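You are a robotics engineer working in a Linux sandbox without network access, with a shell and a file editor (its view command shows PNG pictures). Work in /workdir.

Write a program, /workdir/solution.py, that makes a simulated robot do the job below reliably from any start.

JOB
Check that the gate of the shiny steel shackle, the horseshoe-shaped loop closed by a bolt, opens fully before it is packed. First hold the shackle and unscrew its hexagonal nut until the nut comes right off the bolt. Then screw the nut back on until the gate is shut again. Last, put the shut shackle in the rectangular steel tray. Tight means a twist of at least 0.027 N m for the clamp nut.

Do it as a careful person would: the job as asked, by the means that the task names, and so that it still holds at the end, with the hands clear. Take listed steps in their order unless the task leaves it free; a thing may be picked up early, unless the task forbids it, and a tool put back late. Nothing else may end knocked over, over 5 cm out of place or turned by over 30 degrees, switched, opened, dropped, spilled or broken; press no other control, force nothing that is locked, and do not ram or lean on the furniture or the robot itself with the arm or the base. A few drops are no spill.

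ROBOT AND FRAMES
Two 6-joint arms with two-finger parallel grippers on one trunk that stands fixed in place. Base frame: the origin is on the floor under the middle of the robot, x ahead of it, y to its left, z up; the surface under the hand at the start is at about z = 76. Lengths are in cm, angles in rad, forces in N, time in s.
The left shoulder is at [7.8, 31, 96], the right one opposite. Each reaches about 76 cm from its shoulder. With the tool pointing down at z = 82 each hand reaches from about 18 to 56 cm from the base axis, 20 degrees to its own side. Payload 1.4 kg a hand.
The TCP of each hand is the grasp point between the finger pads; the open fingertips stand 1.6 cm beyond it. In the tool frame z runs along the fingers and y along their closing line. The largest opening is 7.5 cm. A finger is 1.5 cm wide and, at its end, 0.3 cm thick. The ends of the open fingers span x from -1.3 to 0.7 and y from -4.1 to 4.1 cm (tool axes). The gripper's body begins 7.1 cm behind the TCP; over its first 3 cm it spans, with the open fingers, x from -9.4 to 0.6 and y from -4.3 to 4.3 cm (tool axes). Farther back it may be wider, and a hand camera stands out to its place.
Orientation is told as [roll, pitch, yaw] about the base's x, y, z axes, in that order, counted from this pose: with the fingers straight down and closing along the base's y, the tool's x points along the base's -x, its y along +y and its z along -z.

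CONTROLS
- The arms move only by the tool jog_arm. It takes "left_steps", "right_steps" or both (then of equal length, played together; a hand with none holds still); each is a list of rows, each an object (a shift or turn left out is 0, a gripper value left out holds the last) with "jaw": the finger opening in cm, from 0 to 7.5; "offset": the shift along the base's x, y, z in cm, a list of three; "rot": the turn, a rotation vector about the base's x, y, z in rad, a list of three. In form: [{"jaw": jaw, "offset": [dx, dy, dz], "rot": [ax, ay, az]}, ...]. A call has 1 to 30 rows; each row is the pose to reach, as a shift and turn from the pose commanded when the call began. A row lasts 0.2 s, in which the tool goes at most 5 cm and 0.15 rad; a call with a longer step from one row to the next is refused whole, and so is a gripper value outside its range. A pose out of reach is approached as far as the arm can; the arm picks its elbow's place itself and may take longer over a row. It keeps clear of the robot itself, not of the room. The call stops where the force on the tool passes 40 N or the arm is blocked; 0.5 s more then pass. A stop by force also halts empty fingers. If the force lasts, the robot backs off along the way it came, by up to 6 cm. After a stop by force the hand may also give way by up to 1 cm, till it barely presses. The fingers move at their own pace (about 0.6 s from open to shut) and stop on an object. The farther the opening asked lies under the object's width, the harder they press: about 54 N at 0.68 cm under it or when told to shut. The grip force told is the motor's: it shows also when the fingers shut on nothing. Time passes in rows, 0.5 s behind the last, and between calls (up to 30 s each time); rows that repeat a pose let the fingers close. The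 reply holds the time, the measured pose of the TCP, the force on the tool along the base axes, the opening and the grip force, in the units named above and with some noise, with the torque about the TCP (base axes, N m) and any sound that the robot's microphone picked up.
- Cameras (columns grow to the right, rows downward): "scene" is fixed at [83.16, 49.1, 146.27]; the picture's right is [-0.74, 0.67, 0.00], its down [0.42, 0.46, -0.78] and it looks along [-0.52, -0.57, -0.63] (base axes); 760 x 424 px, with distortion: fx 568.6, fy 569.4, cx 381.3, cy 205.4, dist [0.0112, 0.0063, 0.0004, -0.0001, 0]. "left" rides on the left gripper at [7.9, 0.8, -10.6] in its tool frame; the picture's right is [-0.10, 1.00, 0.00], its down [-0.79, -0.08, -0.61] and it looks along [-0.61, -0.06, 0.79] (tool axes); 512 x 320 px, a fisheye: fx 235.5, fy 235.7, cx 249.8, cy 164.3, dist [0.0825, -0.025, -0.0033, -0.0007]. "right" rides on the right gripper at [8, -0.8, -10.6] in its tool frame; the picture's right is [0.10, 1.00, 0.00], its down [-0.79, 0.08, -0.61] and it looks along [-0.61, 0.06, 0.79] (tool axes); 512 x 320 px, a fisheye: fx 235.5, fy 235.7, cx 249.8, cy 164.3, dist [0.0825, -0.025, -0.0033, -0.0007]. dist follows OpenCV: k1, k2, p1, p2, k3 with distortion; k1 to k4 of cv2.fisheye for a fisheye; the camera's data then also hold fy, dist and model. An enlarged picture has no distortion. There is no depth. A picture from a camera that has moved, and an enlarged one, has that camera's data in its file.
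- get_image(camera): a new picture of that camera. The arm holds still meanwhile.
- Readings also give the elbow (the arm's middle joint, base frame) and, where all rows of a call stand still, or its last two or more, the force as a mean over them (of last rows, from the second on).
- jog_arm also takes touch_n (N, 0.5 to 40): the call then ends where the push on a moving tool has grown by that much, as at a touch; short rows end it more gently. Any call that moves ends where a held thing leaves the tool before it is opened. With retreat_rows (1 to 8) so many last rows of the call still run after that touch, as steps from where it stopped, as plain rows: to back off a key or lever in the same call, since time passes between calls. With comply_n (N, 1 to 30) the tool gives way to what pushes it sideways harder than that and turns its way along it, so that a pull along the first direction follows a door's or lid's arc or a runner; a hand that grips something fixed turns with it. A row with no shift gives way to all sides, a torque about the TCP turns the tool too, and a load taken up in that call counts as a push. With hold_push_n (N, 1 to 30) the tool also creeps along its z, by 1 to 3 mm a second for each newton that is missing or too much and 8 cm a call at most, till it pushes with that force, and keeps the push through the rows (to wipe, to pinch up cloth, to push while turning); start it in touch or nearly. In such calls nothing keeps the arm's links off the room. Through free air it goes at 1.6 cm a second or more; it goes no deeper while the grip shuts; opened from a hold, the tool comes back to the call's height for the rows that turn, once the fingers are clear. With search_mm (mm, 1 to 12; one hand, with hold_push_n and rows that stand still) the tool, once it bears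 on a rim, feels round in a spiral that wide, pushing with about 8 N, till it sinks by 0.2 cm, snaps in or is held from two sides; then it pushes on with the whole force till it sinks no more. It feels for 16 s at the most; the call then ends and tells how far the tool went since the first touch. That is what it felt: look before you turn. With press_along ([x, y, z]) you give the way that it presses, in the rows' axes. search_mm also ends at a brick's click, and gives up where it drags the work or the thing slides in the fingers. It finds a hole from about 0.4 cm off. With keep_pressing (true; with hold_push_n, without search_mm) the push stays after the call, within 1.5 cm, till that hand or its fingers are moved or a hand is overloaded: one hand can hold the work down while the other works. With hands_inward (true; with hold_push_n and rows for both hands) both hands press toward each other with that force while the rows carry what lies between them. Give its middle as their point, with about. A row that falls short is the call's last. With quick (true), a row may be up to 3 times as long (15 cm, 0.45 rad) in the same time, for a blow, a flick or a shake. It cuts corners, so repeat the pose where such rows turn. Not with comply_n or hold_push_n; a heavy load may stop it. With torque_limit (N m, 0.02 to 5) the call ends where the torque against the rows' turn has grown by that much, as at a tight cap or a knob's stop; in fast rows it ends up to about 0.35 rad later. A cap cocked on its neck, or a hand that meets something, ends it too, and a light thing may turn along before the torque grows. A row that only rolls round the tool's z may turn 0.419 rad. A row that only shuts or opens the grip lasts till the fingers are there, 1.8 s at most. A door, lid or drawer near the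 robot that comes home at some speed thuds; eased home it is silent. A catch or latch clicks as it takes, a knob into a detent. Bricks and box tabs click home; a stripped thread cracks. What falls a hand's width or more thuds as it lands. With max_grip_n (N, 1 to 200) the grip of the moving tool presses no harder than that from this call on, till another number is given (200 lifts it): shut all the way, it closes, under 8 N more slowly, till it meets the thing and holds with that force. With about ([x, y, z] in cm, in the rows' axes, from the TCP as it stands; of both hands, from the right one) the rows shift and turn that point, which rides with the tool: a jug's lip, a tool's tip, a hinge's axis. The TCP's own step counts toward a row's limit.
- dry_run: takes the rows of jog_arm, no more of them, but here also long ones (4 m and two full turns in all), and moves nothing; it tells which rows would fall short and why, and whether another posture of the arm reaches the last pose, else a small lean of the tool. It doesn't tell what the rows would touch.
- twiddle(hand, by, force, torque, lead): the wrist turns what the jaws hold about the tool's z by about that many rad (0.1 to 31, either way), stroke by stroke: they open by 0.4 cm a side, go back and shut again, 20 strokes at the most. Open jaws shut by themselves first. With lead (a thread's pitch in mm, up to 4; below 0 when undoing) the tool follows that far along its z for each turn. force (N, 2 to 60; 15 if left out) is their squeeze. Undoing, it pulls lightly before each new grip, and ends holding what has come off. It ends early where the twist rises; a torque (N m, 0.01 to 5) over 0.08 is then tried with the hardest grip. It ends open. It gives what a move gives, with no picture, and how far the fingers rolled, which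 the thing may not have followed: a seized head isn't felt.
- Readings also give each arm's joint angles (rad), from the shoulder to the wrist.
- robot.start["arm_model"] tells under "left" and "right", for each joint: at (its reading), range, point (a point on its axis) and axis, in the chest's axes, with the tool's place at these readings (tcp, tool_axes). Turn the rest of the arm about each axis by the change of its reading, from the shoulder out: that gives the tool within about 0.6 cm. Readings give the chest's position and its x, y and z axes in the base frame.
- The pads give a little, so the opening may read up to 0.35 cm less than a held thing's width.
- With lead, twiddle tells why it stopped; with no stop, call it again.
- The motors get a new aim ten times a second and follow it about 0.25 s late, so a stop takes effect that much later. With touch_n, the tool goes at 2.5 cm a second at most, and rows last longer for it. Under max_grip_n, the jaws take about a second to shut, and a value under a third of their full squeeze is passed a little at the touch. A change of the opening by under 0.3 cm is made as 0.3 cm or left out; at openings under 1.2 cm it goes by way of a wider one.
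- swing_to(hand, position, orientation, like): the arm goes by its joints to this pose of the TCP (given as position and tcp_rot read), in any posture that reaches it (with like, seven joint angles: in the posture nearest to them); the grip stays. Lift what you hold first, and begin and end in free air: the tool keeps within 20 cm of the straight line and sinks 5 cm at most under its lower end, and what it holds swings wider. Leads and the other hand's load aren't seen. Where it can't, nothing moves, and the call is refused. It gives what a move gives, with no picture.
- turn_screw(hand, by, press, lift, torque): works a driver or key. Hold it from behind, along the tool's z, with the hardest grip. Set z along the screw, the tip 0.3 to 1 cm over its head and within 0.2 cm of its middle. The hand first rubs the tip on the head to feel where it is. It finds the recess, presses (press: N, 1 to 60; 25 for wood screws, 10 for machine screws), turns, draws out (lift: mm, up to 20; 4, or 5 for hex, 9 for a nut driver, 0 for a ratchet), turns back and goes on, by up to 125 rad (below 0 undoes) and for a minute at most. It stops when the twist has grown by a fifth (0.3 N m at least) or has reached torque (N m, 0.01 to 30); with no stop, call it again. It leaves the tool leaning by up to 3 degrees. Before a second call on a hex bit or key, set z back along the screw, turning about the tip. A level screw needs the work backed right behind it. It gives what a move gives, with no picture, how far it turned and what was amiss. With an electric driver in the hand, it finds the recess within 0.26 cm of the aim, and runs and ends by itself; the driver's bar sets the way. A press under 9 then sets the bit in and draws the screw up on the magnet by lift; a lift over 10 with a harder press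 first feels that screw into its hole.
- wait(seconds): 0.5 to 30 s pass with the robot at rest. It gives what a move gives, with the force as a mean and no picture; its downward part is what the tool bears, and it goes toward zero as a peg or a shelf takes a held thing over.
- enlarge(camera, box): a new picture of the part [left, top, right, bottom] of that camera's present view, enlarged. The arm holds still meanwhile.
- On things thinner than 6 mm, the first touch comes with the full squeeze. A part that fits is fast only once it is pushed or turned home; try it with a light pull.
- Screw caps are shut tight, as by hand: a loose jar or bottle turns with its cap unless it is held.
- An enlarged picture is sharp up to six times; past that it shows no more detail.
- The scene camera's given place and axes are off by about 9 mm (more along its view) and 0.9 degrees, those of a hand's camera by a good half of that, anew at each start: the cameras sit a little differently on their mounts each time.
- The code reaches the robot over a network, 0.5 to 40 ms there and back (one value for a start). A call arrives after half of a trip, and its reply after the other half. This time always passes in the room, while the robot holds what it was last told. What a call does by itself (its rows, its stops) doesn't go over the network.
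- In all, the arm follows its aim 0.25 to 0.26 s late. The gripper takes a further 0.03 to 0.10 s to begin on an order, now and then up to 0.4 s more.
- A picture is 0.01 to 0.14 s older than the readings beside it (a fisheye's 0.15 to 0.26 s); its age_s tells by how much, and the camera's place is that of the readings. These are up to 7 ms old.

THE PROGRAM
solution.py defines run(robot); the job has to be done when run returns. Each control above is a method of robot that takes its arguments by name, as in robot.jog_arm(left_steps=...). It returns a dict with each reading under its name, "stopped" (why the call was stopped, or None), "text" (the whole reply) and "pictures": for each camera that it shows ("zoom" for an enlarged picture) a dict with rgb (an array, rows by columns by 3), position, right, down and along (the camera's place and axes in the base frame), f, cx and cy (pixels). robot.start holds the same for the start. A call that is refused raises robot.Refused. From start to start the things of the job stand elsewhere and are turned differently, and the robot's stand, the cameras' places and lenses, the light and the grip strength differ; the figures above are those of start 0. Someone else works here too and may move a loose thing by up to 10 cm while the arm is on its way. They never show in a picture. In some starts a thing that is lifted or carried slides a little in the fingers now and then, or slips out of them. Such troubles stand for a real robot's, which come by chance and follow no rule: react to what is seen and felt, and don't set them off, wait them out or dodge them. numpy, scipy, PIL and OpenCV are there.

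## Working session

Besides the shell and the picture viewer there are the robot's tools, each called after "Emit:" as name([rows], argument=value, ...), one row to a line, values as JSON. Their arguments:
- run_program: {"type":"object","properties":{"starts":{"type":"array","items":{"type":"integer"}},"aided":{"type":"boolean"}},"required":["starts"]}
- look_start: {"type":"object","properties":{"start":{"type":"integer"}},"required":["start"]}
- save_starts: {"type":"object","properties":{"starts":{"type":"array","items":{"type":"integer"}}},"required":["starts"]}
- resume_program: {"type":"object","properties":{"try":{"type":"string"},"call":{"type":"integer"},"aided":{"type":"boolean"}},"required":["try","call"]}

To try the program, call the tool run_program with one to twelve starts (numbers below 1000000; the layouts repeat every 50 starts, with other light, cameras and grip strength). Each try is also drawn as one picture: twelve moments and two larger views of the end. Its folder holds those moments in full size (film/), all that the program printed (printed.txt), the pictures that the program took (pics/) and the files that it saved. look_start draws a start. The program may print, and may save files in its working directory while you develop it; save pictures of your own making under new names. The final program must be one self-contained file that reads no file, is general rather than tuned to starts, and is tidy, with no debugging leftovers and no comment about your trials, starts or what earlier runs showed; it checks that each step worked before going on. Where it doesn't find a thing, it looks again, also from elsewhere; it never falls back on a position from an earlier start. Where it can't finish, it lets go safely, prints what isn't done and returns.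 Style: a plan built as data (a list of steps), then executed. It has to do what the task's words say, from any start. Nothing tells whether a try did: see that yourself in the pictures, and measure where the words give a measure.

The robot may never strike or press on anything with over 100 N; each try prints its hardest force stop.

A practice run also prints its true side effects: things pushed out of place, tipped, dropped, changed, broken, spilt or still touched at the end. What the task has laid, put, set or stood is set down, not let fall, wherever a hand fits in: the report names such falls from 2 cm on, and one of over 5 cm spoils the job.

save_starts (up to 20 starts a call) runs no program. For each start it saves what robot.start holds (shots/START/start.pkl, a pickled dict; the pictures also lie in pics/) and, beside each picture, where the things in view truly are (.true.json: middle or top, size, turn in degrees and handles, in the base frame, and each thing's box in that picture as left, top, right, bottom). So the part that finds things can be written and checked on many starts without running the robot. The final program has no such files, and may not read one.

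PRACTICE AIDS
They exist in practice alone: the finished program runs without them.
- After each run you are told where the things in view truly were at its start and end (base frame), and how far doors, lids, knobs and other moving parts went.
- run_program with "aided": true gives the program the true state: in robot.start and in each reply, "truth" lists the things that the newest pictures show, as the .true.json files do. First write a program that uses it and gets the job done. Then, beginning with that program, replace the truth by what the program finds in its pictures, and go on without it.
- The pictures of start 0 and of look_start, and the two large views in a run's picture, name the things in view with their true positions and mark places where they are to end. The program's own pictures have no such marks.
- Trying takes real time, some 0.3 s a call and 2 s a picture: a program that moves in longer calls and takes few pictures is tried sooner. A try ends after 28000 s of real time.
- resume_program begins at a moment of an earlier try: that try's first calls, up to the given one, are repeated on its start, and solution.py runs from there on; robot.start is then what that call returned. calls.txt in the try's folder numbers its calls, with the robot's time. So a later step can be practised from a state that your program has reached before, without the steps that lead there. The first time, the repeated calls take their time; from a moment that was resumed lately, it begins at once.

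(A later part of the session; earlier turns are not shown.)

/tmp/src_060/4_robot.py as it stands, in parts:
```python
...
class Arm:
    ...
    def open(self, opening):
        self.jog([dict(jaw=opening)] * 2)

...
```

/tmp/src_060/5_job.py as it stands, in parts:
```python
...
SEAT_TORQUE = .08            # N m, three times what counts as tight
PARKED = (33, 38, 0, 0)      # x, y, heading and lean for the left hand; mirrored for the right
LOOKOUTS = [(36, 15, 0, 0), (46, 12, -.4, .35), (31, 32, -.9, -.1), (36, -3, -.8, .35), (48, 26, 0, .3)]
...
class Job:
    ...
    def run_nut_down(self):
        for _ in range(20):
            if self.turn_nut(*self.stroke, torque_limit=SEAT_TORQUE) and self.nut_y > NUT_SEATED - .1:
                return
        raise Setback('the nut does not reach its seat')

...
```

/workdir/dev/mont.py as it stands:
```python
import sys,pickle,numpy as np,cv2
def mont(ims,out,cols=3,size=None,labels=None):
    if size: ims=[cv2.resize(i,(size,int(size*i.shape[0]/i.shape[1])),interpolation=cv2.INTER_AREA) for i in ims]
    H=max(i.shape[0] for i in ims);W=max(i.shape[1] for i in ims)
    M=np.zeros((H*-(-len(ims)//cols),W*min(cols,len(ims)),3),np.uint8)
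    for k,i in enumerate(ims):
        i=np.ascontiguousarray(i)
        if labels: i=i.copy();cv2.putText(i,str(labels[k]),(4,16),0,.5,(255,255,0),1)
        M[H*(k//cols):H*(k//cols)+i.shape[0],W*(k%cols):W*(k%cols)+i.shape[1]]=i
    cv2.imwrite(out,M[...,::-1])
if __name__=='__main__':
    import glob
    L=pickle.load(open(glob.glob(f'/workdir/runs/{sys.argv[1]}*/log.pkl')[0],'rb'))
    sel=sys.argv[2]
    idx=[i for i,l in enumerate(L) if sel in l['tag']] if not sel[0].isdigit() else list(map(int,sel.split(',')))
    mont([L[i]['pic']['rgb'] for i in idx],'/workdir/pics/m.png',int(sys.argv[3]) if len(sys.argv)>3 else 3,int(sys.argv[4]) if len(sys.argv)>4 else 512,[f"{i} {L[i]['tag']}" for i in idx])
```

```bash
cd /workdir; cat src/4_robot.py; cat src/1_geom.py
```

```text
# ----------------------------------------------------------------------------------------------
# The robot
# ----------------------------------------------------------------------------------------------

WIDE_OPEN = 7.5


class Link:
    """Passes calls on to the robot and keeps its newest readings."""

    def __init__(self, robot):
        self.robot, self.readings = robot, dict(robot.start)

    def call(self, control, **arguments):
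        try:
            reply = getattr(self.robot, control)(**arguments)
        except self.robot.Refused as refusal:
            raise Setback(f'{control} was refused ({refusal})') from refusal
        self.readings.update(reply)
        return reply


class Camera:
    """The scene camera, or the camera on an arm's hand."""

    def __init__(self, link, name, arm=None):
        self.link, self.name, self.arm = link, name, arm
        self.lens = link.robot.start['pictures'][name]
        told = pose(self.lens['position'], np.column_stack([self.lens[axis] for axis in ('right', 'down', 'along')]))
        self.mount = inv(arm.tool) @ told if arm else told
        self.offset = np.zeros(2)  # from where it shows things on the bench to where the hands meet them

    def placed(self, data):
        if not self.arm:
            return Picture(data, self.mount)
        return Picture(data, self.arm.tool @ self.mount, [apply(self.arm.tool, gripper_screen(self.arm.opening))])

    def on_bench(self, T, height):
        """The pose of a far thing that shows at T and lies this high over the bench."""
        ray = (T - self.placed(self.lens).camera)[:3, 3]
        return shifted(*self.offset) @ pose(ray * (BENCH + height - T[2, 3]) / ray[2]) @ T

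    def learn_offset(self, known, shown, limit):
        """Corrects the offset by a sighting of a thing whose pose is known, and returns the correction.

        An error over the limit is put down to the thing having been moved."""
        error = np.zeros(2) if shown is None else (known - shown)[:2, 3]
        error *= norm(error) < limit
        self.offset += error
        return shifted(*error)

    def overview(self):
        return self.placed(self.link.call('get_image', camera=self.name)['pictures'][self.name])

    def close_up(self, T, points, margin):
        """An enlarged picture of these points of the frame T, with a margin (a share of their span)."""
        whole = self.placed(self.lens)
        pixels = whole.project(T, points)
        low, high = pixels.min(0), pixels.max(0)
        half = np.clip((high - low).max() * (.5 + margin), 20, whole.size[1] / 2)
        middle = np.clip((low + high) / 2, half, whole.size - half)
        box = [round(v) for v in (*(middle - half), *(middle + half))]
        return self.placed(self.link.call('enlarge', camera=self.name, box=box)['pictures']['zoom'])


class Chain:
    """The kinematics of one arm."""

    JOINTS = [0, 1, 3, 4, 5, 6]  # those of the seven readings that belong to joints that turn

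    def __init__(self, start, side):
        model, chest = start['arm_model'][side], np.array(start['chest position'])
        self.rest, self.limits, points, axes = (np.array(model[key])[self.JOINTS]
                                                for key in ('at', 'range', 'point', 'axis'))
        self.points, self.axes = points + chest, unit(axes)
        self.tool = pose(model['tcp'] + chest, np.transpose(model['tool_axes']))
        self.shoulder = self.points[0]

    def forward(self, angles):
        """The tool's pose and its Jacobian."""
        T, points, axes = np.eye(4), [], []
        for point, axis, angle in zip(self.points, self.axes, angles - self.rest):
            points.append(apply(T, point))
            axes.append(T[:3, :3] @ axis)
            T = T @ pose(point, axis * angle) @ pose(-point)
        T = T @ self.tool
        return T, np.hstack([np.cross(axes, T[:3, 3] - points), axes]).T

    def solve(self, T, angles=None):
        """Joint angles for the pose T, near the given ones, and by how much they miss it."""
        if angles is None:
            angles = np.array([heading(T[:3, 3] - self.shoulder) * self.axes[0, 2], .6, 1.4, .5, 1.57, 0])
        weights = np.array([1, 1, 1, 20, 20, 20])
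        for _ in range(60):
            at, jacobian = self.forward(angles)
            miss = weights * np.r_[T[:3, 3] - at[:3, 3], cv2.Rodrigues(T[:3, :3] @ at[:3, :3].T)[0].ravel()]
            if norm(miss) < .005:
                break
            jacobian = weights[:, None] * jacobian
            change = np.linalg.solve(jacobian.T @ jacobian + .5 * np.eye(6), jacobian.T @ miss)
            angles = np.clip(angles + change * .4 / max(np.abs(change).max(), .4), *self.limits.T)
        return angles, norm(miss)

    def outward(self, T, distance):
        """The pose T, shifted level and straight away from the shoulder."""
        return pose(distance * unit((T[:3, 3] - self.shoulder) * [1, 1, 0])) @ T

    def shortfall(self, T):
        """0 if the pose can be taken with some reach to spare, else about the distance that is lacking."""
        return round(self.solve(self.outward(T, 1.2))[1], 1)

    def within_reach(self, T):
        """The pose T, drawn toward the shoulder as far as needed."""
        nearer = (self.outward(T, -distance) for distance in range(16))
        return next(filterfalse(self.shortfall, nearer), T)


class Arm:
    """An arm whose commands allow for the sag and the friction of its soft joints."""

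    FRICTION = np.array([.0034, .011, .005, .005, .0055, .0048])  # how far each joint trails its command

    def __init__(self, link, side):
        self.link, self.side, self.sign = link, side, 1 if side == 'left' else -1
        self.chain = Chain(link.robot.start, side)
        self.camera = Camera(link, side, self)
        self.sag, self.command = np.zeros(6), self.angles
        self.hold = None  # the Hold that the hand has, or is about to take

    def reading(self, name):
        return self.link.readings[f'{self.side}_{name}']

    @property
    def tool(self):
        turn = Rotation.from_euler('xyz', self.reading('tcp_rot')).as_matrix()
        return pose(self.reading('position'), turn) @ FINGERS_DOWN

    @property
    def opening(self):
        return self.reading('grip_width')

    @property
    def angles(self):
        return self.chain.solve(self.tool, np.array(self.reading('joint angles'))[Chain.JOINTS])[0]

    @property
    def holding(self):
        return self.hold is not None and self.hold.widths[0] < self.opening < self.hold.widths[1]

    def jog(self, rows, **options):
        return self.link.call('jog_arm', **{f'{self.side}_steps': rows}, **options)

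    def open(self, opening):
        self.jog([dict(jaw=opening)] * 2)

    def open_for(self, hold):
        self.hold = hold
        self.open(hold.opening)

    def let_go(self):
        """Opens only a little, so that fingers that are inside the ring don't take it along."""
        if self.hold is not None:
            self.open(min(self.opening + 2.2, self.hold.opening))

    def grip(self, force):
        self.jog([dict(jaw=0)] * 2, max_grip_n=force)

    def follow(self, poses, touching=False, **options):
        """Goes through the poses, a row each. Tells whether a torque limit ended the move.

        The sag is learnt from every move that isn't touching anything."""
        angles, before, aims = self.angles, self.chain.forward(self.command)[0], []
        lead = np.clip(self.command - angles - self.sag, -self.FRICTION, self.FRICTION)
        for T in poses:
            last, angles = angles, self.chain.solve(T, angles)[0]
            if not aims or norm(angles - last) > 1e-5:
                lead = self.FRICTION * np.tanh((angles - last) / .0015)
            aim = self.chain.forward(angles + self.sag + lead)[0]
            aims.append(np.r_[(aim - before)[:3, 3], parts_of(aim @ inv(before))[3:]])
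        run_up = min(int(max(norm(aims[0][:3]) / 4.5, norm(aims[0][3:]) / .13)), 3)
        aims[:1] = np.linspace(0, aims[0], run_up + 2)[1:]
        reply = self.jog([dict(offset=aim[:3].tolist(), rot=aim[3:].tolist()) for aim in aims], **options)
        stopped, fell_short = reply['stopped'], 'out of reach' in reply['text']
        if stopped or fell_short:
            self.command = self.angles + self.sag
        else:
            self.command = angles + self.sag + lead
            self.sag += 0 if touching else .6 * np.clip(angles - self.angles, -.02, .02)
        if stopped and 'torque' not in stopped:
            raise Setback(f'the {self.side} arm was {stopped}')
        if fell_short and np.abs(angles - self.angles).max() > .15:
            raise Setback(f'the {self.side} arm fell short of its aim')
        return bool(stopped)

    def move(self, T, step=2., turn_step=.12, touching=False):
        """Goes to T in a straight line, turning the way that the joints allow, and comes to rest."""
        start, first = self.tool[:3, 3], self.angles
        last, miss = self.chain.solve(T, first if norm(parts_of(inv(T) @ self.tool)[3:]) < .5 else None)
        if miss > .5:
            raise Setback(f'the {self.side} arm cannot reach {T[:3, 3].round()}')
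        swing = max(norm(self.chain.forward(angles)[1][3:] @ (last - first)) for angles in np.linspace(first, last, 4))
        count = int(max(norm(T[:3, 3] - start) / step, swing / turn_step, np.abs(last - first).max() / .12)) + 1
        poses = [pose(start + t * (T[:3, 3] - start), self.chain.forward(first + t * (last - first))[0][:3, :3])
                 for t in np.arange(1, count + 1) / count]
        poses += poses[-1:] * (count > 1)
        for k in range(0, len(poses), 27):
            self.follow(poses[k:k + 27], touching)

    def settle(self, T, step=2., within=.08):
        """Goes to T and corrects till the readings agree with it."""
        for attempt in range(4):
            miss = parts_of(inv(T) @ self.tool)
            if norm(miss[:3]) < within + .04 * attempt and norm(miss[3:]) < .02:
                break
            self.move(T, step)

    def rise(self, height):
        if self.tool[2, 3] < height - 1:
            self.move(self.chain.within_reach(shifted(z=height - self.tool[2, 3]) @ self.tool), 1.2)

    def back_off(self, distance):
        self.move(self.tool @ shifted(z=-distance), .7, touching=True)

    def unfold(self):
        """Takes a hand that is drawn in close to the trunk out to where it has room to turn."""
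        cramped = 25 - norm((self.tool[:3, 3] - self.chain.shoulder)[:2])
        if cramped > 3:
            self.move(self.chain.outward(self.tool, cramped))

    def lower(self, T):
        """Comes down toward T till something bears the hand or its load; tells how far over T that is."""
        for height in (8, 6.5, 5):
            self.move(self.chain.within_reach(shifted(z=height) @ T))
        for height in np.arange(4, -5, -.6):
            self.move(shifted(z=height) @ T, .3, touching=True)
            if (over := (self.tool - T)[2, 3]) > height + 1.2:
                return over
        raise Setback(f'the {self.side} hand finds nothing to set its load on')


"""Checks that the gate of a steel shackle opens, shuts it again and lays the shackle in its tray.

One hand holds the shackle by its ring. The other unscrews the nut, takes it right off, sets it
on again and screws it tight. The arms' readings are too coarse for that, so the hands are guided
by fitting edge models of the shackle and the nut to the pictures of their own cameras. A shackle
that lies awkwardly is first laid anew, and it changes hands if only the other arm reaches the tray.

The steps are listed in PLAN, at the end. Lengths are in cm, angles in rad; poses are 4 x 4 matrices.
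"""
from collections import Counter, namedtuple
from contextlib import suppress
from copy import copy
from functools import cached_property
from itertools import filterfalse, product

import cv2
import numpy as np
from numpy.linalg import inv, norm
from scipy.spatial.transform import Rotation


class Setback(Exception):
    """A step did not come out as it should; the plan takes stock and tries again."""


# ----------------------------------------------------------------------------------------------
# Poses
# ----------------------------------------------------------------------------------------------

def pose(shift=(0, 0, 0), turn=(0, 0, 0)):
    """The pose with this position and this rotation (a rotation vector or a matrix)."""
    turn = np.asarray(turn, float)
    T = np.eye(4)
    T[:3, :3] = cv2.Rodrigues(turn)[0] if turn.ndim == 1 else Rotation.from_matrix(turn).as_matrix()
    T[:3, 3] = shift
    return T


def shifted(x=0, y=0, z=0):
    return pose((x, y, z))


def turned(x=0, y=0, z=0):
    return pose(turn=(x, y, z))


def parts_of(T):
    """Position and rotation vector of a pose, as six numbers."""
    return np.r_[T[:3, 3], Rotation.from_matrix(T[:3, :3]).as_rotvec()]


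def apply(T, points):
    return np.asarray(points, float) @ T[:3, :3].T + T[:3, 3]


def unit(v):
    return v / (norm(v, axis=-1, keepdims=True) + 1e-12)


def heading(v):
    return np.arctan2(v[1], v[0])


FINGERS_DOWN = turned(y=np.pi)
OVERTURNED = turned(x=np.pi)
```

```bash
cd /workdir; cat dev/dbg.py | head -80; ls runs | cut -d_ -f1 | sort | uniq -c | tail -15; f=$(ls -d runs/060_start194); grep -n -i "nut" $f/printed.txt | tail -40
```

```text
# ---- dev only ----
import pickle, time, traceback, functools
np.set_printoptions(precision=3, suppress=True, linewidth=170)
LOG = []; JOB = [None]; NCALL = [0]; TRUTH = {}
def _clock(): return JOB[0].scene.link.readings['clock'] if JOB[0] and hasattr(JOB[0], 'scene') else 0
_print = print; _LOGF = [None]
def say(*a):
    if not _LOGF[0]: _LOGF[0] = open('log.txt', 'w')
    _print(f'[{NCALL[0]} {_clock()}]', *a, file=_LOGF[0], flush=True)
def print(*a):
    say(*a)
    if not str(a[0]).startswith('Done'): _print(f'[{NCALL[0]}]', *a)
def _pack(p): return dict(data={k: (cv2.imencode('.png', v)[1] if k == 'rgb' else v) for k, v in p.data.items()}, camera=p.camera, screens=[s.astype('f4') for s in p.screens])
_call = Link.call
def call(self, control, **a):
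    try: r = _call(self, control, **a); NCALL[0] += 1
    except Setback as e: print('REFUSED', e, str(a)[:400]); raise
    ex = [l for l in r['text'].split('\n') if l and not l.startswith(('left_', 'right_', 'chest', 'clock', 'right joints allow', 'left joints allow'))]
    if control == 'jog_arm' and ex: say('   >>', ex)
    return r
Link.call = call
def _wrap(name, after):
    f = globals()[name]
    def g(*a, **k):
        r = f(*a, **k); after(r, *a, **k); return r
    globals()[name] = g
def _who(): return '/'.join(f.name for f in traceback.extract_stack() if hasattr(Job, f.name) and f.name[0] != '_')
def _log(kind, pics, shape, fit, guess):
    LOG.append(dict(kind=kind, who=_who(), call=NCALL[0], pics=[_pack(p) for p in pics], fit=tuple(fit), guess=guess, P=[p.outline(shape, fit.pose)[0].astype('f4') for p in pics]))
def _s(r, picture, shape, guesses, reach, *a, **k):
    _log('shackle', [picture], shape, r, guesses[0]); say(f'  #{len(LOG) - 1}', _who(), reach, f'{r.score:.2f}', 'd', parts_of(inv(guesses[0]) @ r.pose))
_wrap('search', _s)
def _f(r, pictures, shape, T, *a):
    if shape is NUT: _log('nut', pictures, shape, r, T); say(f'  #{len(LOG) - 1} NUT {r.score:.2f}', parts_of(r.pose))
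    if shape is TRAY:
        r = Fit(pictures[0].share_shown(TRAY, r.pose), r.pose)
        if LOG and LOG[-1]['kind'] == 'tray' and LOG[-1]['call'] == NCALL[0]:
            if LOG[-1]['fit'][0] > r.score: return 
            LOG.pop()
        _log('tray', pictures, shape, r, T)
_wrap('fit_shape', _f)
_wrap('fit_mount', lambda r, p, o: say(f'  MOUNT {r.score:.2f}', parts_of(inv(p[0].camera) @ r.pose)))
def _m(name, after):
    f = getattr(Job, name)
    @functools.wraps(f)
    def g(self, *a, **k):
        r = f(self, *a, **k); after(self, r, *a, **k); return r
    setattr(Job, name, g)
def _held(j): return parts_of(upright(hand_at(np.eye(4), .55) @ j.held @ pose(j.holder.hold.place, (0, 0, j.holder.hold.turn))))
_m('spot_tray', lambda j, r, c: say(f'  #{len(LOG) - 1} TRAY {c.name} {LOG[-1]["fit"][0]:.2f}', r if r is None else parts_of(r)))
_m('sight', lambda j, r, *a, **k: say('     bearing', np.array(j.bearing())))
_m('check_hold', lambda j, r: say('  HELD', _held(j), j.holder.opening, j.holder.reading('grasp_force')))
_m('read_loose_nut', lambda j, r: say('  INHAND', j.nut_in_hand))
_m('turn_nut', lambda j, r, *a, **k: say('TURNED', r, round(j.nut_y, 3), j.turner.opening, j.holder.opening))
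BEAR = []
_m('sight', lambda j, r, *a, **k: BEAR.append(apply(inv(j.seen) @ j.turner.tool, (0, 0, .7))))
_nca = Job.nut_comes_along
def nut_comes_along(j):
    BEAR.clear(); r = _nca(j); say('PULL', r, '/'.join(f'{norm(b - BEAR[0]):.2f}'.lstrip('0') for b in BEAR[1:])); return r
Job.nut_comes_along = nut_comes_along
_init = Job.__init__
def init(self, robot): JOB[0] = self; _init(self, robot)
Job.__init__ = init
def _state(tag):
    j = JOB[0]
    pickle.dump(dict(job={k: v for k, v in vars(j).items() if k not in ('arms', 'holder', 'turner', 'scene')}, holder=j.holder.side, offset=j.scene.offset, arms=[(a.sag, a.command, a.camera.mount) for a in j.arms], start=START[0]), open(f'state_{NCALL[0]}.pkl', 'wb'))
def _step(s):
    def act(j): _state(s.name); say('STEP', s.name); return s.action(j)
    return s._replace(action=act)
PLAN = [_step(s) for s in PLAN]
START = [None]; RESUME = None; _run = run
def run(robot):
    START[0] = {k: v for k, v in robot.start.items() if k != 'truth'}; t0 = time.time()
    if RESUME:
        st = pickle.load(open(f'/workdir/runs/{RESUME[0]}/state_{RESUME[1]}.pkl', 'rb')); now = robot.start; START[0] = st['start']; NCALL[0] = RESUME[1]
        class Proxy:
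            start = st['start']
            def __getattr__(s, k): return getattr(real, k)
     12 045
      7 046
     12 047
      1 048
      3 049
      1 050
      1 051
      1 052
      8 053
     12 054
     12 055
      6 056
      4 057
      3 059
     12 060
1:[403] Could not tighten the nut: the nut still turns freely.
```

```bash
cd /workdir; for d in runs/060_* runs/054_* runs/053_* runs/047_*; do [ -f $d/log.txt ] || continue; echo -n "${d##*/}: "; awk '/STEP screw the nut down/{f=1} f&&/TURNED True/{printf "T%s ", $5} /STEP tighten/{g=1; printf "| "} g&&/ NUT /{s=$0; sub(/.*NUT [0-9.]+ \[/,"",s); split(s,a," "); printf "n%s ", a[2]} /STEP take the free/{g=0}' $d/log.txt; echo; done
```

```text
060_start144: T-2.524 | n-2.602 T-2.601 n-2.602 
060_start193: T-2.601 | n-2.599 T-2.598 n-2.597 
060_start194: T-2.718 | n-2.712 n-2.704 n-2.633 T-2.596 | n-2.597 T-2.596 n-2.598 
060_start243: T-2.598 | n-2.593 T-2.593 n-2.594 
060_start343: T-2.597 | n-2.594 T-2.593 n-2.554 
060_start40: T-2.976 T-2.692 | n-2.691 n-2.685 n-2.614 T-2.606 | n-2.605 T-2.605 n-2.533 
060_start43: T-2.6 | n-2.592 T-2.592 n-2.592 
060_start44: T-2.521 | n-2.599 T-2.598 n-2.598 
060_start493: T-2.6 | n-2.595 T-2.593 n-2.547 
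060_start543: T-2.6 | n-2.597 T-2.597 n-2.597 
060_start593: T-2.596 | n-2.597 T-2.595 n-2.596 
060_start93: T-2.603 | n-2.602 T-2.601 n-2.593 
054_start122: T-2.591 | n-2.607 T-2.606 n-2.618 n-2.605 | n-2.605 T-2.604 n-2.427 n-2.605 
054_start127: T-2.578 | n-2.604 T-2.603 n-2.605 n-2.603 
054_start128: T-2.601 | n-2.6 T-2.599 n-2.607 n-2.599 
054_start129: T-2.588 | n-2.603 T-2.601 n-2.601 n-2.6 
054_start131: T-2.597 | n-2.601 T-2.601 n-2.604 n-2.601 
054_start70: T-2.597 | n-2.604 T-2.603 n-2.606 n-2.602 
054_start71: T-2.605 | n-2.605 T-2.604 n-2.604 n-2.604 
054_start72: T-2.867 T-2.603 | n-2.603 T-2.602 n-2.6 n-2.603 
054_start75: T-2.604 | n-2.607 T-2.601 n-2.606 n-2.604 
054_start76: T-2.6 | n-2.599 T-2.598 n-2.604 n-2.6 
054_start80: T-3.026 T-2.592 | n-2.604 T-2.602 n-2.592 n-2.619 n-2.604 
054_start81: T-2.592 | n-2.601 T-2.6 n-2.596 n-2.63 n-2.598 
053_start28: T-3.0 T-2.593 | n-2.597 T-2.595 n-2.591 n-2.598 
053_start72: T-2.935 T-2.592 | n-2.602 T-2.601 n-2.599 n-2.6 
053_start73: T-2.6 | n-2.603 T-2.603 n-2.604 n-2.604 
053_start74: T-2.589 | n-2.602 T-2.602 n-2.6 n-2.605 
053_start77: T-2.591 | n-2.602 T-2.601 n-2.602 n-2.601 
053_start78: T-2.523 | n-2.601 T-2.6 n-2.602 n-2.6 
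053_start79: T-2.986 T-2.605 | n-2.604 T-2.603 n-2.603 n-2.604 
053_start81: T-2.582 | n-2.599 T-2.598 n-2.599 n-2.599 
```

```bash
cd /workdir; grep -c "SEAT_PLAY" src/5_job.py; python3 - <<'E'
p='/workdir/src/5_job.py'; s=open(p).read()
if 'SEAT_PLAY' not in s:
    s=s.replace("NUT_SEATED - .1:", "NUT_SEATED - SEAT_PLAY:")
    s=s.replace("PARKED = (33", "SEAT_PLAY = .05              # a nut that shows this near to its seat is on it\nPARKED = (33",1)
    open(p,'w').write(s)
E
grep -n "SEAT_PLAY" src/5_job.py; awk 'length>120' src/*.py; cat dev/x10.py dev/x13.py; cd dev; ./b.sh x10.py x13.py
```

```text
0
12:SEAT_PLAY = .05              # a nut that shows this near to its seat is on it
511:            if self.turn_nut(*self.stroke, torque_limit=SEAT_TORQUE) and self.nut_y > NUT_SEATED - SEAT_PLAY:
526:        if abs(np.sin(3 * (self.nut_turn - before))) > .35 or self.nut_y < NUT_SEATED - SEAT_PLAY:
# forced troubles, chosen by the try's folder name
import os
def _loosen(j, n=3, rows=3):
    h = j.holder; say('TROUBLE loosen', n)
    h.jog([dict(jaw=0)] * 2, max_grip_n=n); h.jog([dict()] * rows); h.jog([dict(jaw=0)] * 2, max_grip_n=200)
def _drop(j): say('TROUBLE drop'); j.holder.open(7.4); j.holder.jog([dict()] * 3); j.holder.grip(200)
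def _dropnut(j): say('TROUBLE drop nut'); j.turner.open(3); j.turner.jog([dict()] * 3); j.turner.grip(30)
_count = Counter()
def hook(name, nth, act):
    f = getattr(Job, name)
    @functools.wraps(f)
    def g(self, *a, **k):
        _count[name, nth] += 1
        if _count[name, nth] == nth: act(self)
        return f(self, *a, **k)
    setattr(Job, name, g)
def short():
    PLAN[:] = [s for s in PLAN if s.gives not in ('nut loose', 'gate opened', 'nut on', 'nut down')]
    PLAN[:] = [s._replace(action=lambda j: j.read_nut()) if s.gives == 'nut tight' else s for s in PLAN]
K = int(os.getcwd().split('start')[-1])
def _swing(j): _loosen(j, 1)
def _tilt(v):
    def f(j): j.scene.mount = j.scene.mount @ pose(turn=v)
    return f
T_ = {206: ('slip_nut_on', 1, _drop), 207: ('place_in_tray', 2, _drop), 211: ('place_in_tray', 1, _swing),
      213: ('look_round', 1, _tilt((.07, 0, 0))), 214: ('look_round', 1, _tilt((-.07, 0, 0))), 215: ('look_round', 1, _tilt((0, .08, 0))), 161: ('look_round', 1, _tilt((0, 0, 0)))}
hook(*T_[K])
if K != 206: short()
```

Emit:
run_program(starts=[206,207,211])

```text
start 206: the program ran to its end; ended at 962 s after 701 calls; force stops 0; side effects: none; picture: runs/061_start206/film.png
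truly, at the start (base frame, cm): gate clamp middle [60.6, 13.2, 77.4], turned 0.0 degrees; steel tray middle [39.7, -10.5, 78.0], turned -2.0 degrees; rusty plate middle [50.4, -33.8, 76.1], turned -135.0 degrees; clamp nut middle [57.3, 11.0, 77.6], turned 0.0 degrees; scrap plate middle [56.9, -27.4, 76.1], turned -135.0 degrees; angle iron middle [62.9, -21.8, 77.7], turned 126.0 degrees
truly, at the end (base frame, cm): gate clamp middle [59.9, 18.6, 77.4], turned -10.0 degrees; steel tray middle [39.7, -10.5, 78.0], turned -2.0 degrees; rusty plate middle [50.4, -33.8, 76.1], turned -135.0 degrees; polish tin middle [25.5, -59.4, 77.4], turned -135.0 degrees; cement flake middle [54.1, -44.1, 76.2], turned -16.0 degrees; scrap plate middle [56.9, -27.4, 76.1], turned -135.0 degrees; cement flake middle [57.8, -49.3, 76.1], turned 26.0 degrees; cement flake middle [59.7, -46.1, 76.2], turned 3.0 degrees; wax tin middle [32.2, -67.5, 77.7], turned -135.0 degrees; cement flake middle [61.9, -40.7, 76.2], turned -32.0 degrees; gear wheel middle [52.4, -62.4, 80.0], turned -135.0 degrees; cement flake middle [63.3, -38.6, 76.1], turned -5.0 degrees; cement flake middle [60.5, -50.1, 76.2], turned -102.0 degrees; wire end middle [63.4, -44.2, 76.1], turned -92.0 degrees; cement flake middle [65.0, -40.6, 76.2], turned -115.0 degrees; angle iron middle [62.9, -21.8, 77.7], turned 126.0 degrees
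truly, parts that move: pliers handle turns from 0 (shut) to 32 (open) degrees: 0 at the start, 0 to 0 on the way, 0 at the end
[261] Could not start the nut on the thread again: the shackle is not between the fingers.
[325] Could not bring the free hand to the nut: the shackle has to be taken anew.
[368] Could not bring the free hand to the nut: the shackle has to be taken anew.
[409] Could not bring the free hand to the nut: the shackle has to be taken anew.
[456] Could not bring the free hand to the nut: the shackle has to be taken anew.
[502] Could not bring the free hand to the nut: the shackle has to be taken anew.
[548] Could not bring the free hand to the nut: the shackle has to be taken anew.
[594] Could not bring the free hand to the nut: the shackle has to be taken anew.
[642] Could not bring the free hand to the nut: the shackle has to be taken anew.
[701] Not done: bring the free hand to the nut; start the nut on the thread again; screw the nut down; tighten the nut; have it in a hand that reaches the tray; lay the shackle in the tray; see that it lies in the tray.
[701] real 1269 cpu 190

start 207: the program ran to its end; ended at 146 s after 111 calls; force stops 0; side effects: none; picture: runs/061_start207/film.png
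truly, at the start (base frame, cm): gate clamp middle [53.5, 6.1, 77.4], turned 0.0 degrees; steel tray middle [35.4, -13.1, 78.0], turned -84.0 degrees; rusty plate middle [43.4, -40.9, 76.1], turned -135.0 degrees; scrap plate middle [49.8, -34.4, 76.1], turned -135.0 degrees; angle iron middle [55.9, -28.8, 77.7], turned 126.0 degrees; stone chip middle [59.4, -26.8, 76.8], turned -104.0 degrees; stone chip middle [61.0, -23.5, 76.7], turned -78.0 degrees; stone chip middle [63.7, -23.8, 76.4], turned -62.0 degrees; stone chip middle [62.0, -29.8, 76.5], turned -125.0 degrees; stone chip middle [67.3, -18.6, 76.3], turned -170.0 degrees; stone chip middle [65.0, -31.7, 76.4], turned -41.0 degrees
truly, at the end (base frame, cm): gate clamp middle [37.8, -12.2, 77.8], turned 3.0 degrees; steel tray middle [35.4, -13.1, 78.0], turned -84.0 degrees; rusty plate middle [43.4, -40.9, 76.1], turned -135.0 degrees; scrap plate middle [49.8, -34.4, 76.1], turned -135.0 degrees; angle iron middle [55.9, -28.8, 77.7], turned 126.0 degrees; cement flake middle [54.9, -47.8, 76.2], turned -32.0 degrees; clamp nut middle [34.4, -10.2, 78.0], turned 3.0 degrees; cement flake middle [50.8, -56.4, 76.1], turned 26.0 degrees; stone chip middle [60.6, -43.2, 76.4], turned -112.0 degrees; stone chip middle [59.4, -26.8, 76.8], turned -104.0 degrees; cement flake middle [56.7, -54.5, 76.2], turned -10.0 degrees; stone chip middle [62.0, -29.8, 76.5], turned -125.0 degrees; cement flake middle [59.3, -52.7, 76.2], turned -24.0 degrees; stone chip middle [61.0, -23.5, 76.7], turned -78.0 degrees; stone chip middle [64.9, -37.8, 76.4], turned -121.0 degrees; stone chip middle [64.3, -43.6, 76.4], turned -36.0 degrees
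truly, parts that move: pliers handle turns from 0 (shut) to 32 (open) degrees: 0 at the start, 0 to 0 on the way, 0 at the end
[58] Could not lay the shackle in the tray: the shackle is not between the fingers.
[111] real 187 cpu 45

start 211: the program ran to its end; ended at 123 s after 89 calls; force stops 0; side effects: none; picture: runs/061_start211/film.png
truly, at the start (base frame, cm): gate clamp middle [64.1, 9.7, 77.4], turned 0.0 degrees; steel tray middle [45.6, -8.8, 78.0], turned 107.0 degrees; rusty plate middle [54.0, -37.3, 76.1], turned -135.0 degrees; clamp nut middle [60.8, 7.5, 77.6], turned 0.0 degrees; scrap plate middle [60.4, -30.9, 76.1], turned -135.0 degrees; angle iron middle [66.5, -25.3, 77.7], turned 126.0 degrees
truly, at the end (base frame, cm): gate clamp middle [46.5, -7.2, 77.8], turned -35.0 degrees; steel tray middle [45.6, -8.8, 78.0], turned 107.0 degrees; rusty plate middle [54.0, -37.3, 76.1], turned -135.0 degrees; polish tin middle [29.0, -62.9, 77.4], turned -135.0 degrees; cement flake middle [57.6, -47.6, 76.2], turned -16.0 degrees; scrap plate middle [60.4, -30.9, 76.1], turned -135.0 degrees; clamp nut middle [42.5, -7.1, 78.0], turned -35.0 degrees; cement flake middle [61.4, -52.8, 76.1], turned 26.0 degrees; cement flake middle [63.2, -49.6, 76.2], turned 3.0 degrees; wax tin middle [35.7, -71.1, 77.7], turned -135.0 degrees; cement flake middle [65.5, -44.2, 76.2], turned -32.0 degrees; cement flake middle [66.8, -42.1, 76.1], turned -5.0 degrees; angle iron middle [66.5, -25.3, 77.7], turned 126.0 degrees; gear wheel middle [56.0, -65.9, 80.0], turned -135.0 degrees; cement flake middle [64.1, -53.6, 76.2], turned -102.0 degrees; wire end middle [67.0, -47.8, 76.1], turned -92.0 degrees
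[89] real 171 cpu 44
```

```bash
cd /workdir; grep -n -E "TROUBLE|STEP|HELD|Could" runs/061_start206/log.txt | awk -F'[][ ]' '{print}' | sed -n '/TROUBLE/,$p' | head -50; ls -d runs/*_start206
```

```text
187:[258 332.9] TROUBLE drop
189:[261 337.2] Could not start the nut on the thread again: the shackle is not between the fingers.
190:[266 351.2] STEP find the tray
193:[267 351.2] STEP find the shackle
196:[269 351.2] STEP take hold of the shackle
209:[309 395.4]   HELD [-0.202  0.008 -0.17   0.004  0.199 -0.005] 5.6 58.9
211:[309 395.4] STEP bring the free hand to the nut
213:[310 395.4]   HELD [-0.201  0.007 -0.169  0.003  0.199 -0.005] 5.6 58.9
215:[325 424.7] Could not bring the free hand to the nut: the shackle has to be taken anew.
216:[328 430.5] STEP find the tray
219:[329 430.5] STEP find the shackle
222:[331 430.5] STEP take hold of the shackle
231:[352 462.4]   HELD [ 0.039  0.003  0.153 -0.003 -0.004  0.008] 5.6 59.1
233:[352 462.4] STEP bring the free hand to the nut
235:[353 462.4]   HELD [ 0.04   0.002  0.154 -0.003 -0.004  0.008] 5.6 59.1
237:[368 487.9] Could not bring the free hand to the nut: the shackle has to be taken anew.
238:[371 493.6] STEP find the tray
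241:[372 493.6] STEP find the shackle
244:[374 493.6] STEP take hold of the shackle
253:[393 524.7]   HELD [-0.344  0.004 -0.124  0.001  0.007 -0.002] 5.6 58.9
255:[393 524.7] STEP bring the free hand to the nut
257:[394 524.7]   HELD [-0.344  0.004 -0.125  0.001  0.008 -0.002] 5.6 58.9
259:[409 549.9] Could not bring the free hand to the nut: the shackle has to be taken anew.
260:[412 555.7] STEP find the tray
263:[413 555.7] STEP find the shackle
266:[415 555.7] STEP take hold of the shackle
275:[440 590.0]   HELD [ 0.042  0.003  0.26  -0.001 -0.006  0.003] 5.6 59.5
277:[440 590.0] STEP bring the free hand to the nut
279:[441 590.0]   HELD [ 0.043  0.004  0.259 -0.001 -0.005  0.003] 5.6 59.5
281:[456 615.2] Could not bring the free hand to the nut: the shackle has to be taken anew.
282:[459 621.0] STEP find the tray
285:[460 621.0] STEP find the shackle
288:[462 621.0] STEP take hold of the shackle
297:[486 653.8]   HELD [-0.27   0.005 -0.248 -0.001  0.006  0.003] 5.6 58.5
299:[486 653.8] STEP bring the free hand to the nut
301:[487 653.8]   HELD [-0.27   0.003 -0.245 -0.001  0.006  0.003] 5.6 58.5
303:[502 678.2] Could not bring the free hand to the nut: the shackle has to be taken anew.
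304:[505 684.0] STEP find the tray
307:[506 684.0] STEP find the shackle
310:[508 684.0] STEP take hold of the shackle
319:[532 716.7]   HELD [ 0.052  0.005  0.037  0.001 -0.007  0.01 ] 5.6 58.9
321:[532 716.7] STEP bring the free hand to the nut
323:[533 716.7]   HELD [ 0.053  0.004  0.037  0.    -0.007  0.01 ] 5.6 58.9
325:[548 742.1] Could not bring the free hand to the nut: the shackle has to be taken anew.
326:[551 747.9] STEP find the tray
329:[552 747.9] STEP find the shackle
332:[554 747.9] STEP take hold of the shackle
341:[578 780.8]   HELD [-0.169  0.001 -0.141 -0.004  0.007  0.009] 5.6 58.9
343:[578 780.8] STEP bring the free hand to the nut
345:[579 780.8]   HELD [-0.169  0.001 -0.139 -0.004  0.007  0.009] 5.6 58.9
runs/042_start206
runs/046_start206
runs/061_start206
```

View /workdir/runs/061_start206/film.png

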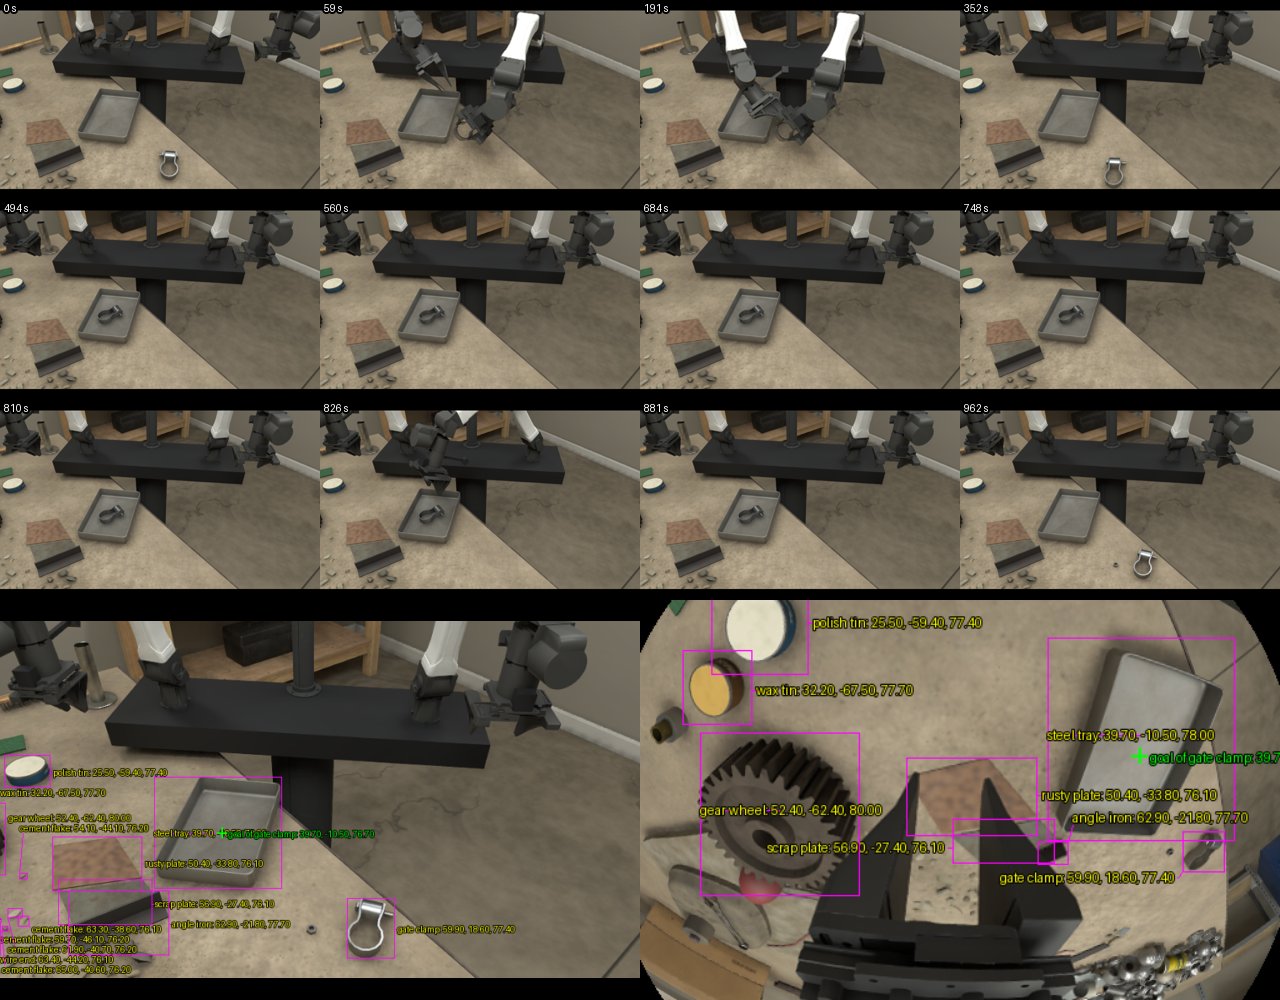

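```bash
cd /workdir; cat runs/042_start206/printed.txt runs/046_start206/printed.txt | cut -c1-200; ls runs/061_start206 | tr '\n' ' '; sed -n 186,210p runs/061_start206/log.txt | cut -c1-200; cd dev; cat pc.py; python3 pc.py 4 320 061_start206:268-310
```

```text
[180] Could not start the nut on the thread again: the shackle is not between the fingers.
[195] Could not take hold of the shackle: the left arm cannot reach [61. 13. 82.].
[208] Could not take hold of the shackle: the left arm cannot reach [61. 12. 82.].
[221] Could not take hold of the shackle: the left arm cannot reach [61. 12. 82.].
[234] Could not take hold of the shackle: the left arm cannot reach [61. 12. 82.].
[247] Could not take hold of the shackle: the left arm cannot reach [61. 13. 82.].
[260] Could not take hold of the shackle: the left arm cannot reach [61. 13. 82.].
[273] Could not take hold of the shackle: the left arm cannot reach [61. 13. 82.].
[286] Could not take hold of the shackle: the left arm cannot reach [61. 12. 82.].
[309] Not done: take hold of the shackle; bring the free hand to the nut; start the nut on the thread again; screw the nut down; tighten the nut; lay the shackle in the tray; see that it lies in the t
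[309] real 859 cpu 130
[178] Could not start the nut on the thread again: the shackle is not between the fingers.
[225] Could not bring the free hand to the nut: the shackle has to be taken anew.
[268] Could not bring the free hand to the nut: the shackle has to be taken anew.
[312] Could not bring the free hand to the nut: the shackle has to be taken anew.
[355] Could not bring the free hand to the nut: the shackle has to be taken anew.
[397] Could not bring the free hand to the nut: the shackle has to be taken anew.
[441] Could not bring the free hand to the nut: the shackle has to be taken anew.
[483] Could not bring the free hand to the nut: the shackle has to be taken anew.
[527] Could not bring the free hand to the nut: the shackle has to be taken anew.
[568] Not done: bring the free hand to the nut; start the nut on the thread again; screw the nut down; tighten the nut; lay the shackle in the tray; see that it lies in the tray.
[568] real 1314 cpu 167
calls.txt film film.png log.pkl log.txt pics printed.txt solution.py state_0.pkl state_1.pkl state_15.pkl state_253.pkl state_258.pkl state_266.pkl state_267.pkl state_269.pkl state_3.pkl state_309.pkl state_328.pkl state_329.pkl state_331.pkl state_352.pkl state_371.pkl state_372.pkl state_374.pkl state_393.pkl state_40.pkl state_412.pkl state_413.pkl state_415.pkl state_440.pkl state_459.pkl state_460.pkl state_462.pkl state_486.pkl state_505.pkl state_506.pkl state_508.pkl state_532.pkl state_54.pkl state_551.pkl state_552.pkl state_554.pkl state_578.pkl state_597.pkl state_598.pkl state_600.pkl state_626.pkl state_645.pkl state_646.pkl state_648.pkl [258 332.9] STEP start the nut on the thread again
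[258 332.9] TROUBLE drop
[259 334.8]    >> ['heard: thud']
[261 337.2] Could not start the nut on the thread again: the shackle is not between the fingers.
[266 351.2] STEP find the tray
[267 351.2]   #88 TRAY scene 0.89 [ 39.87  -10.688  76.      0.012   0.042   3.105]
[267 351.2] Done: find the tray.
[267 351.2] STEP find the shackle
[269 351.2]   #89 find_shackle/look_round/spot_shackle 120 0.77 d [ 1.57  -0.2   -0.376  3.129  0.084  0.012]
[269 351.2] Done: find the shackle.
[269 351.2] STEP take hold of the shackle
[271 351.2]   #90 take_hold/spot_shackle 120 0.78 d [ 1.57  -0.199 -0.377  3.13   0.083  0.012]
[274 365.2]   #91 take_hold/reach_out/shackle_under 110 0.76 d [ 0.212  0.225 -0.41   0.021  0.016  0.034]
[276 365.2]   #92 take_hold/spot_shackle 120 0.76 d [ 1.567 -0.2   -0.383  3.13   0.084  0.012]
[279 373.7]   #93 take_hold 50 0.76 d [-0.07  -0.108  0.024  0.002 -0.001 -0.003]
[282 375.9]   #94 take_hold 50 0.76 d [-0.216  0.088 -0.025  0.003 -0.001  0.002]
[285 378.1]   #95 take_hold 50 0.75 d [ 0.163 -0.136 -0.101 -0.006  0.001 -0.01 ]
[289 381.0]   #96 take_hold 50 0.75 d [-0.158 -0.178  0.093  0.007 -0.005  0.005]
[294 384.1]   #97 take_hold 50 0.76 d [ 0.103  0.195  0.001 -0.004  0.007  0.005]
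[298 386.5]   #98 take_hold 50 0.76 d [-0.061 -0.002  0.087 -0.    -0.002 -0.001]
[303 389.7]   #99 take_hold 50 0.76 d [-0.003  0.124 -0.053 -0.004  0.001 -0.001]
[306 391.3]   #100 take_hold 50 0.76 d [-0.004 -0.06   0.056  0.005 -0.001  0.001]
[309 395.4]   #101 take_hold/check_hold 50 0.79 d [ 0.062  0.015 -0.038 -0.002  0.005  0.002]
[309 395.4]   HELD [-0.202  0.008 -0.17   0.004  0.199 -0.005] 5.6 58.9
[309 395.4] Done: take hold of the shackle.
# pc.py cols size run:call,call : zoom pictures by call number
import sys,glob,cv2
from mont import mont
ims=[];lab=[]
for a in sys.argv[3:]:
    r,cs=a.split(':'); d='/workdir/runs/'+r
    C=''.join(l.split()[3][0] for l in open(d+'/calls.txt') if l[0].isdigit()); Z=sorted(glob.glob(d+'/pics/*_zoom.png'))
    for c in cs.split(','):
        lo,hi=map(int,(c+'-'+c).split('-')[:2])
        for k in range(lo,hi+1):
            if C[k-1]=='e': ims.append(cv2.imread(Z[C[:k].count('e')-1])[...,::-1]); lab.append(f'{r[9:]} call {k}')
mont(ims,'../pics/m.png',int(sys.argv[1]),int(sys.argv[2]),lab)
```

```bash
cd /workdir; sed -n 85,134p src/2_models.py; grep -n "either_way\|BOLT_END" src/*.py; sed -n '/^def search/,/^def scan_nut/p' src/3_vision.py
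```

```text
    """The origin is the middle of the tray's underside; x runs along it."""
    def ring(inset, z, radius=1.2):
        angles = np.array([k * np.pi / 2 + a for k in range(4) for a in np.linspace(1e-3, np.pi / 2 - 1e-3, 4)])
        way = np.c_[np.cos(angles), np.sin(angles)]
        return np.c_[np.sign(way) * (TRAY_SIZE[:2] / 2 - radius) + way * (radius - inset), np.full(len(way), z)]
    return [loft([ring(0, 0), ring(0, TRAY_SIZE[2]), ring(.25, TRAY_SIZE[2]), ring(.25, TRAY_FLOOR)])]


def gripper_screen(opening, margin=.08):
    """Triangles, in the tool frame, round all that the fingers and the gripper's body hide."""
    front, pad = .65 + margin, opening / 2 - margin
    solids = [loft([np.array([[front, side * pad, z], [front, side * (pad + thick + 2 * margin), z],
                              [back - margin, side * (pad + thick + 2 * margin), z], [back - margin, side * pad, z]])
                    for z, back, thick in [(1.55 + margin, -.44, .27), (-1.25, -2.95, .77), (-7.1, -8.3, 3.2)]])
              for side in (1, -1)]
    solids.append(loft([np.array([[.6, 4.3, z], [.6, -4.3, z], [-9.4, -4.3, z], [-9.4, 4.3, z]]) for z in (-7.1, -10)]))
    return Shape(solids).triangles


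def finger_outline(opening, spacing):
    """Points and directions of the finger edges that a hand's own camera sees, in the tool frame."""
    chain = np.array([(.64, 2.39, -5.08), (.64, .765, -1.25), (.65, .27, 1.56), (.6, 0, 1.51),
                      (-.44, 0, 1.5), (-1.71, 0, .09), (-5.48, .26, -4.04)]) + [0, opening / 2, 0]
    points, runs = [], []
    for side in (1, -1):
        for a, b in zip(chain[:-1] * [1, side, 1], chain[1:] * [1, side, 1]):
            n = max(2, int(norm(b - a) / spacing))
            points += [a + (k + .5) / n * (b - a) for k in range(n)]
            runs += [unit(b - a) * side] * n
    return np.array(points), np.array(runs)


BENCH = 76.
TRAY_SIZE = np.array([26., 18., 4.])
TRAY_FLOOR = .3
RING_MIDDLE = 5.19                      # x of the ring's widest place
SHACKLE_MIDDLE = (3.3, 0, 0)
LYING = shifted(z=1.6) @ turned(y=.06)  # the shackle at rest, from the surface under its bolt
PITCH = .15
NUT_SEATED = -2.62                      # y of the nut's middle: against the ear,
NUT_AT_THREAD = -3.5                    # where the thread begins to hold,
NUT_AT_TIP = -4.05                      # and against the end of the bolt

SHACKLE = Shape(shackle_solids())
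NUT = Shape([lathe([(.866, -.345), (.866, .345), (.481, .345), (.481, -.345)], 6, closed=True)], .07)
TRAY = Shape(tray_solids(), .6)
BOLT_END = Shape([lathe([(.336, -3.709), (.439, -3.606), (.439, -3)], 20)], .05).behind(
    np.concatenate([SHACKLE.triangles, apply(shifted(y=NUT_SEATED), NUT.triangles)]))


src/2_models.py:131:BOLT_END = Shape([lathe([(.336, -3.709), (.439, -3.606), (.439, -3)], 20)], .05).behind(
src/3_vision.py:176:def search(picture, shape, guesses, reach, keep, freedom=(2, 2, 2, .2, .2, .2), either_way=False):
src/3_vision.py:187:    if not either_way:
src/3_vision.py:189:    T = max(fit.pose, fit.pose @ OVERTURNED, key=lambda at: (picture.matches(BOLT_END, at, 2) - .35).sum())
src/5_job.py:77:def find_shackle_near(camera, guess, searches, shape=SHACKLE, either_way=False):
src/5_job.py:82:        fits.append(search(picture, shape, [guess @ change for change in changes], reach, keep, either_way=either_way))
src/5_job.py:150:            fit = search(picture, SHACKLE, guesses, 120, 5, (2, 2, 2, tilt, tilt, .2), either_way=True)
src/5_job.py:158:            return find_shackle_near(arm.camera, self.lying, (WIDER, WIDEST), either_way=True)
def search(picture, shape, guesses, reach, keep, freedom=(2, 2, 2, .2, .2, .2), either_way=False):
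    """The best fit of the shackle near any of the guessed poses, whose distance may be off too.

    If it may lie either way up, the end of the bolt decides: the rest looks much the same from both sides."""
    eye, slid = picture.camera[:3, 3], []
    for T in guesses:
        for farther in np.array([-1, 0, 1]) * reach / 1800:
            slid.append(slide(picture, shape, pose((T[:3, 3] - eye) * farther) @ T, reach))
    slid.sort(key=lambda fit: -fit.score)
    reaches = (16, 12, 9, 7, 5, 4, 3, 3)
    fit = best_of(fit_shape([picture], shape, fit.pose, freedom, reaches) for fit in slid[:keep])
    if not either_way:
        return fit
    T = max(fit.pose, fit.pose @ OVERTURNED, key=lambda at: (picture.matches(BOLT_END, at, 2) - .35).sum())
    return fit_shape([picture], shape, T, freedom, reaches[3:])


def scan_nut(pictures, T, shifts):
```

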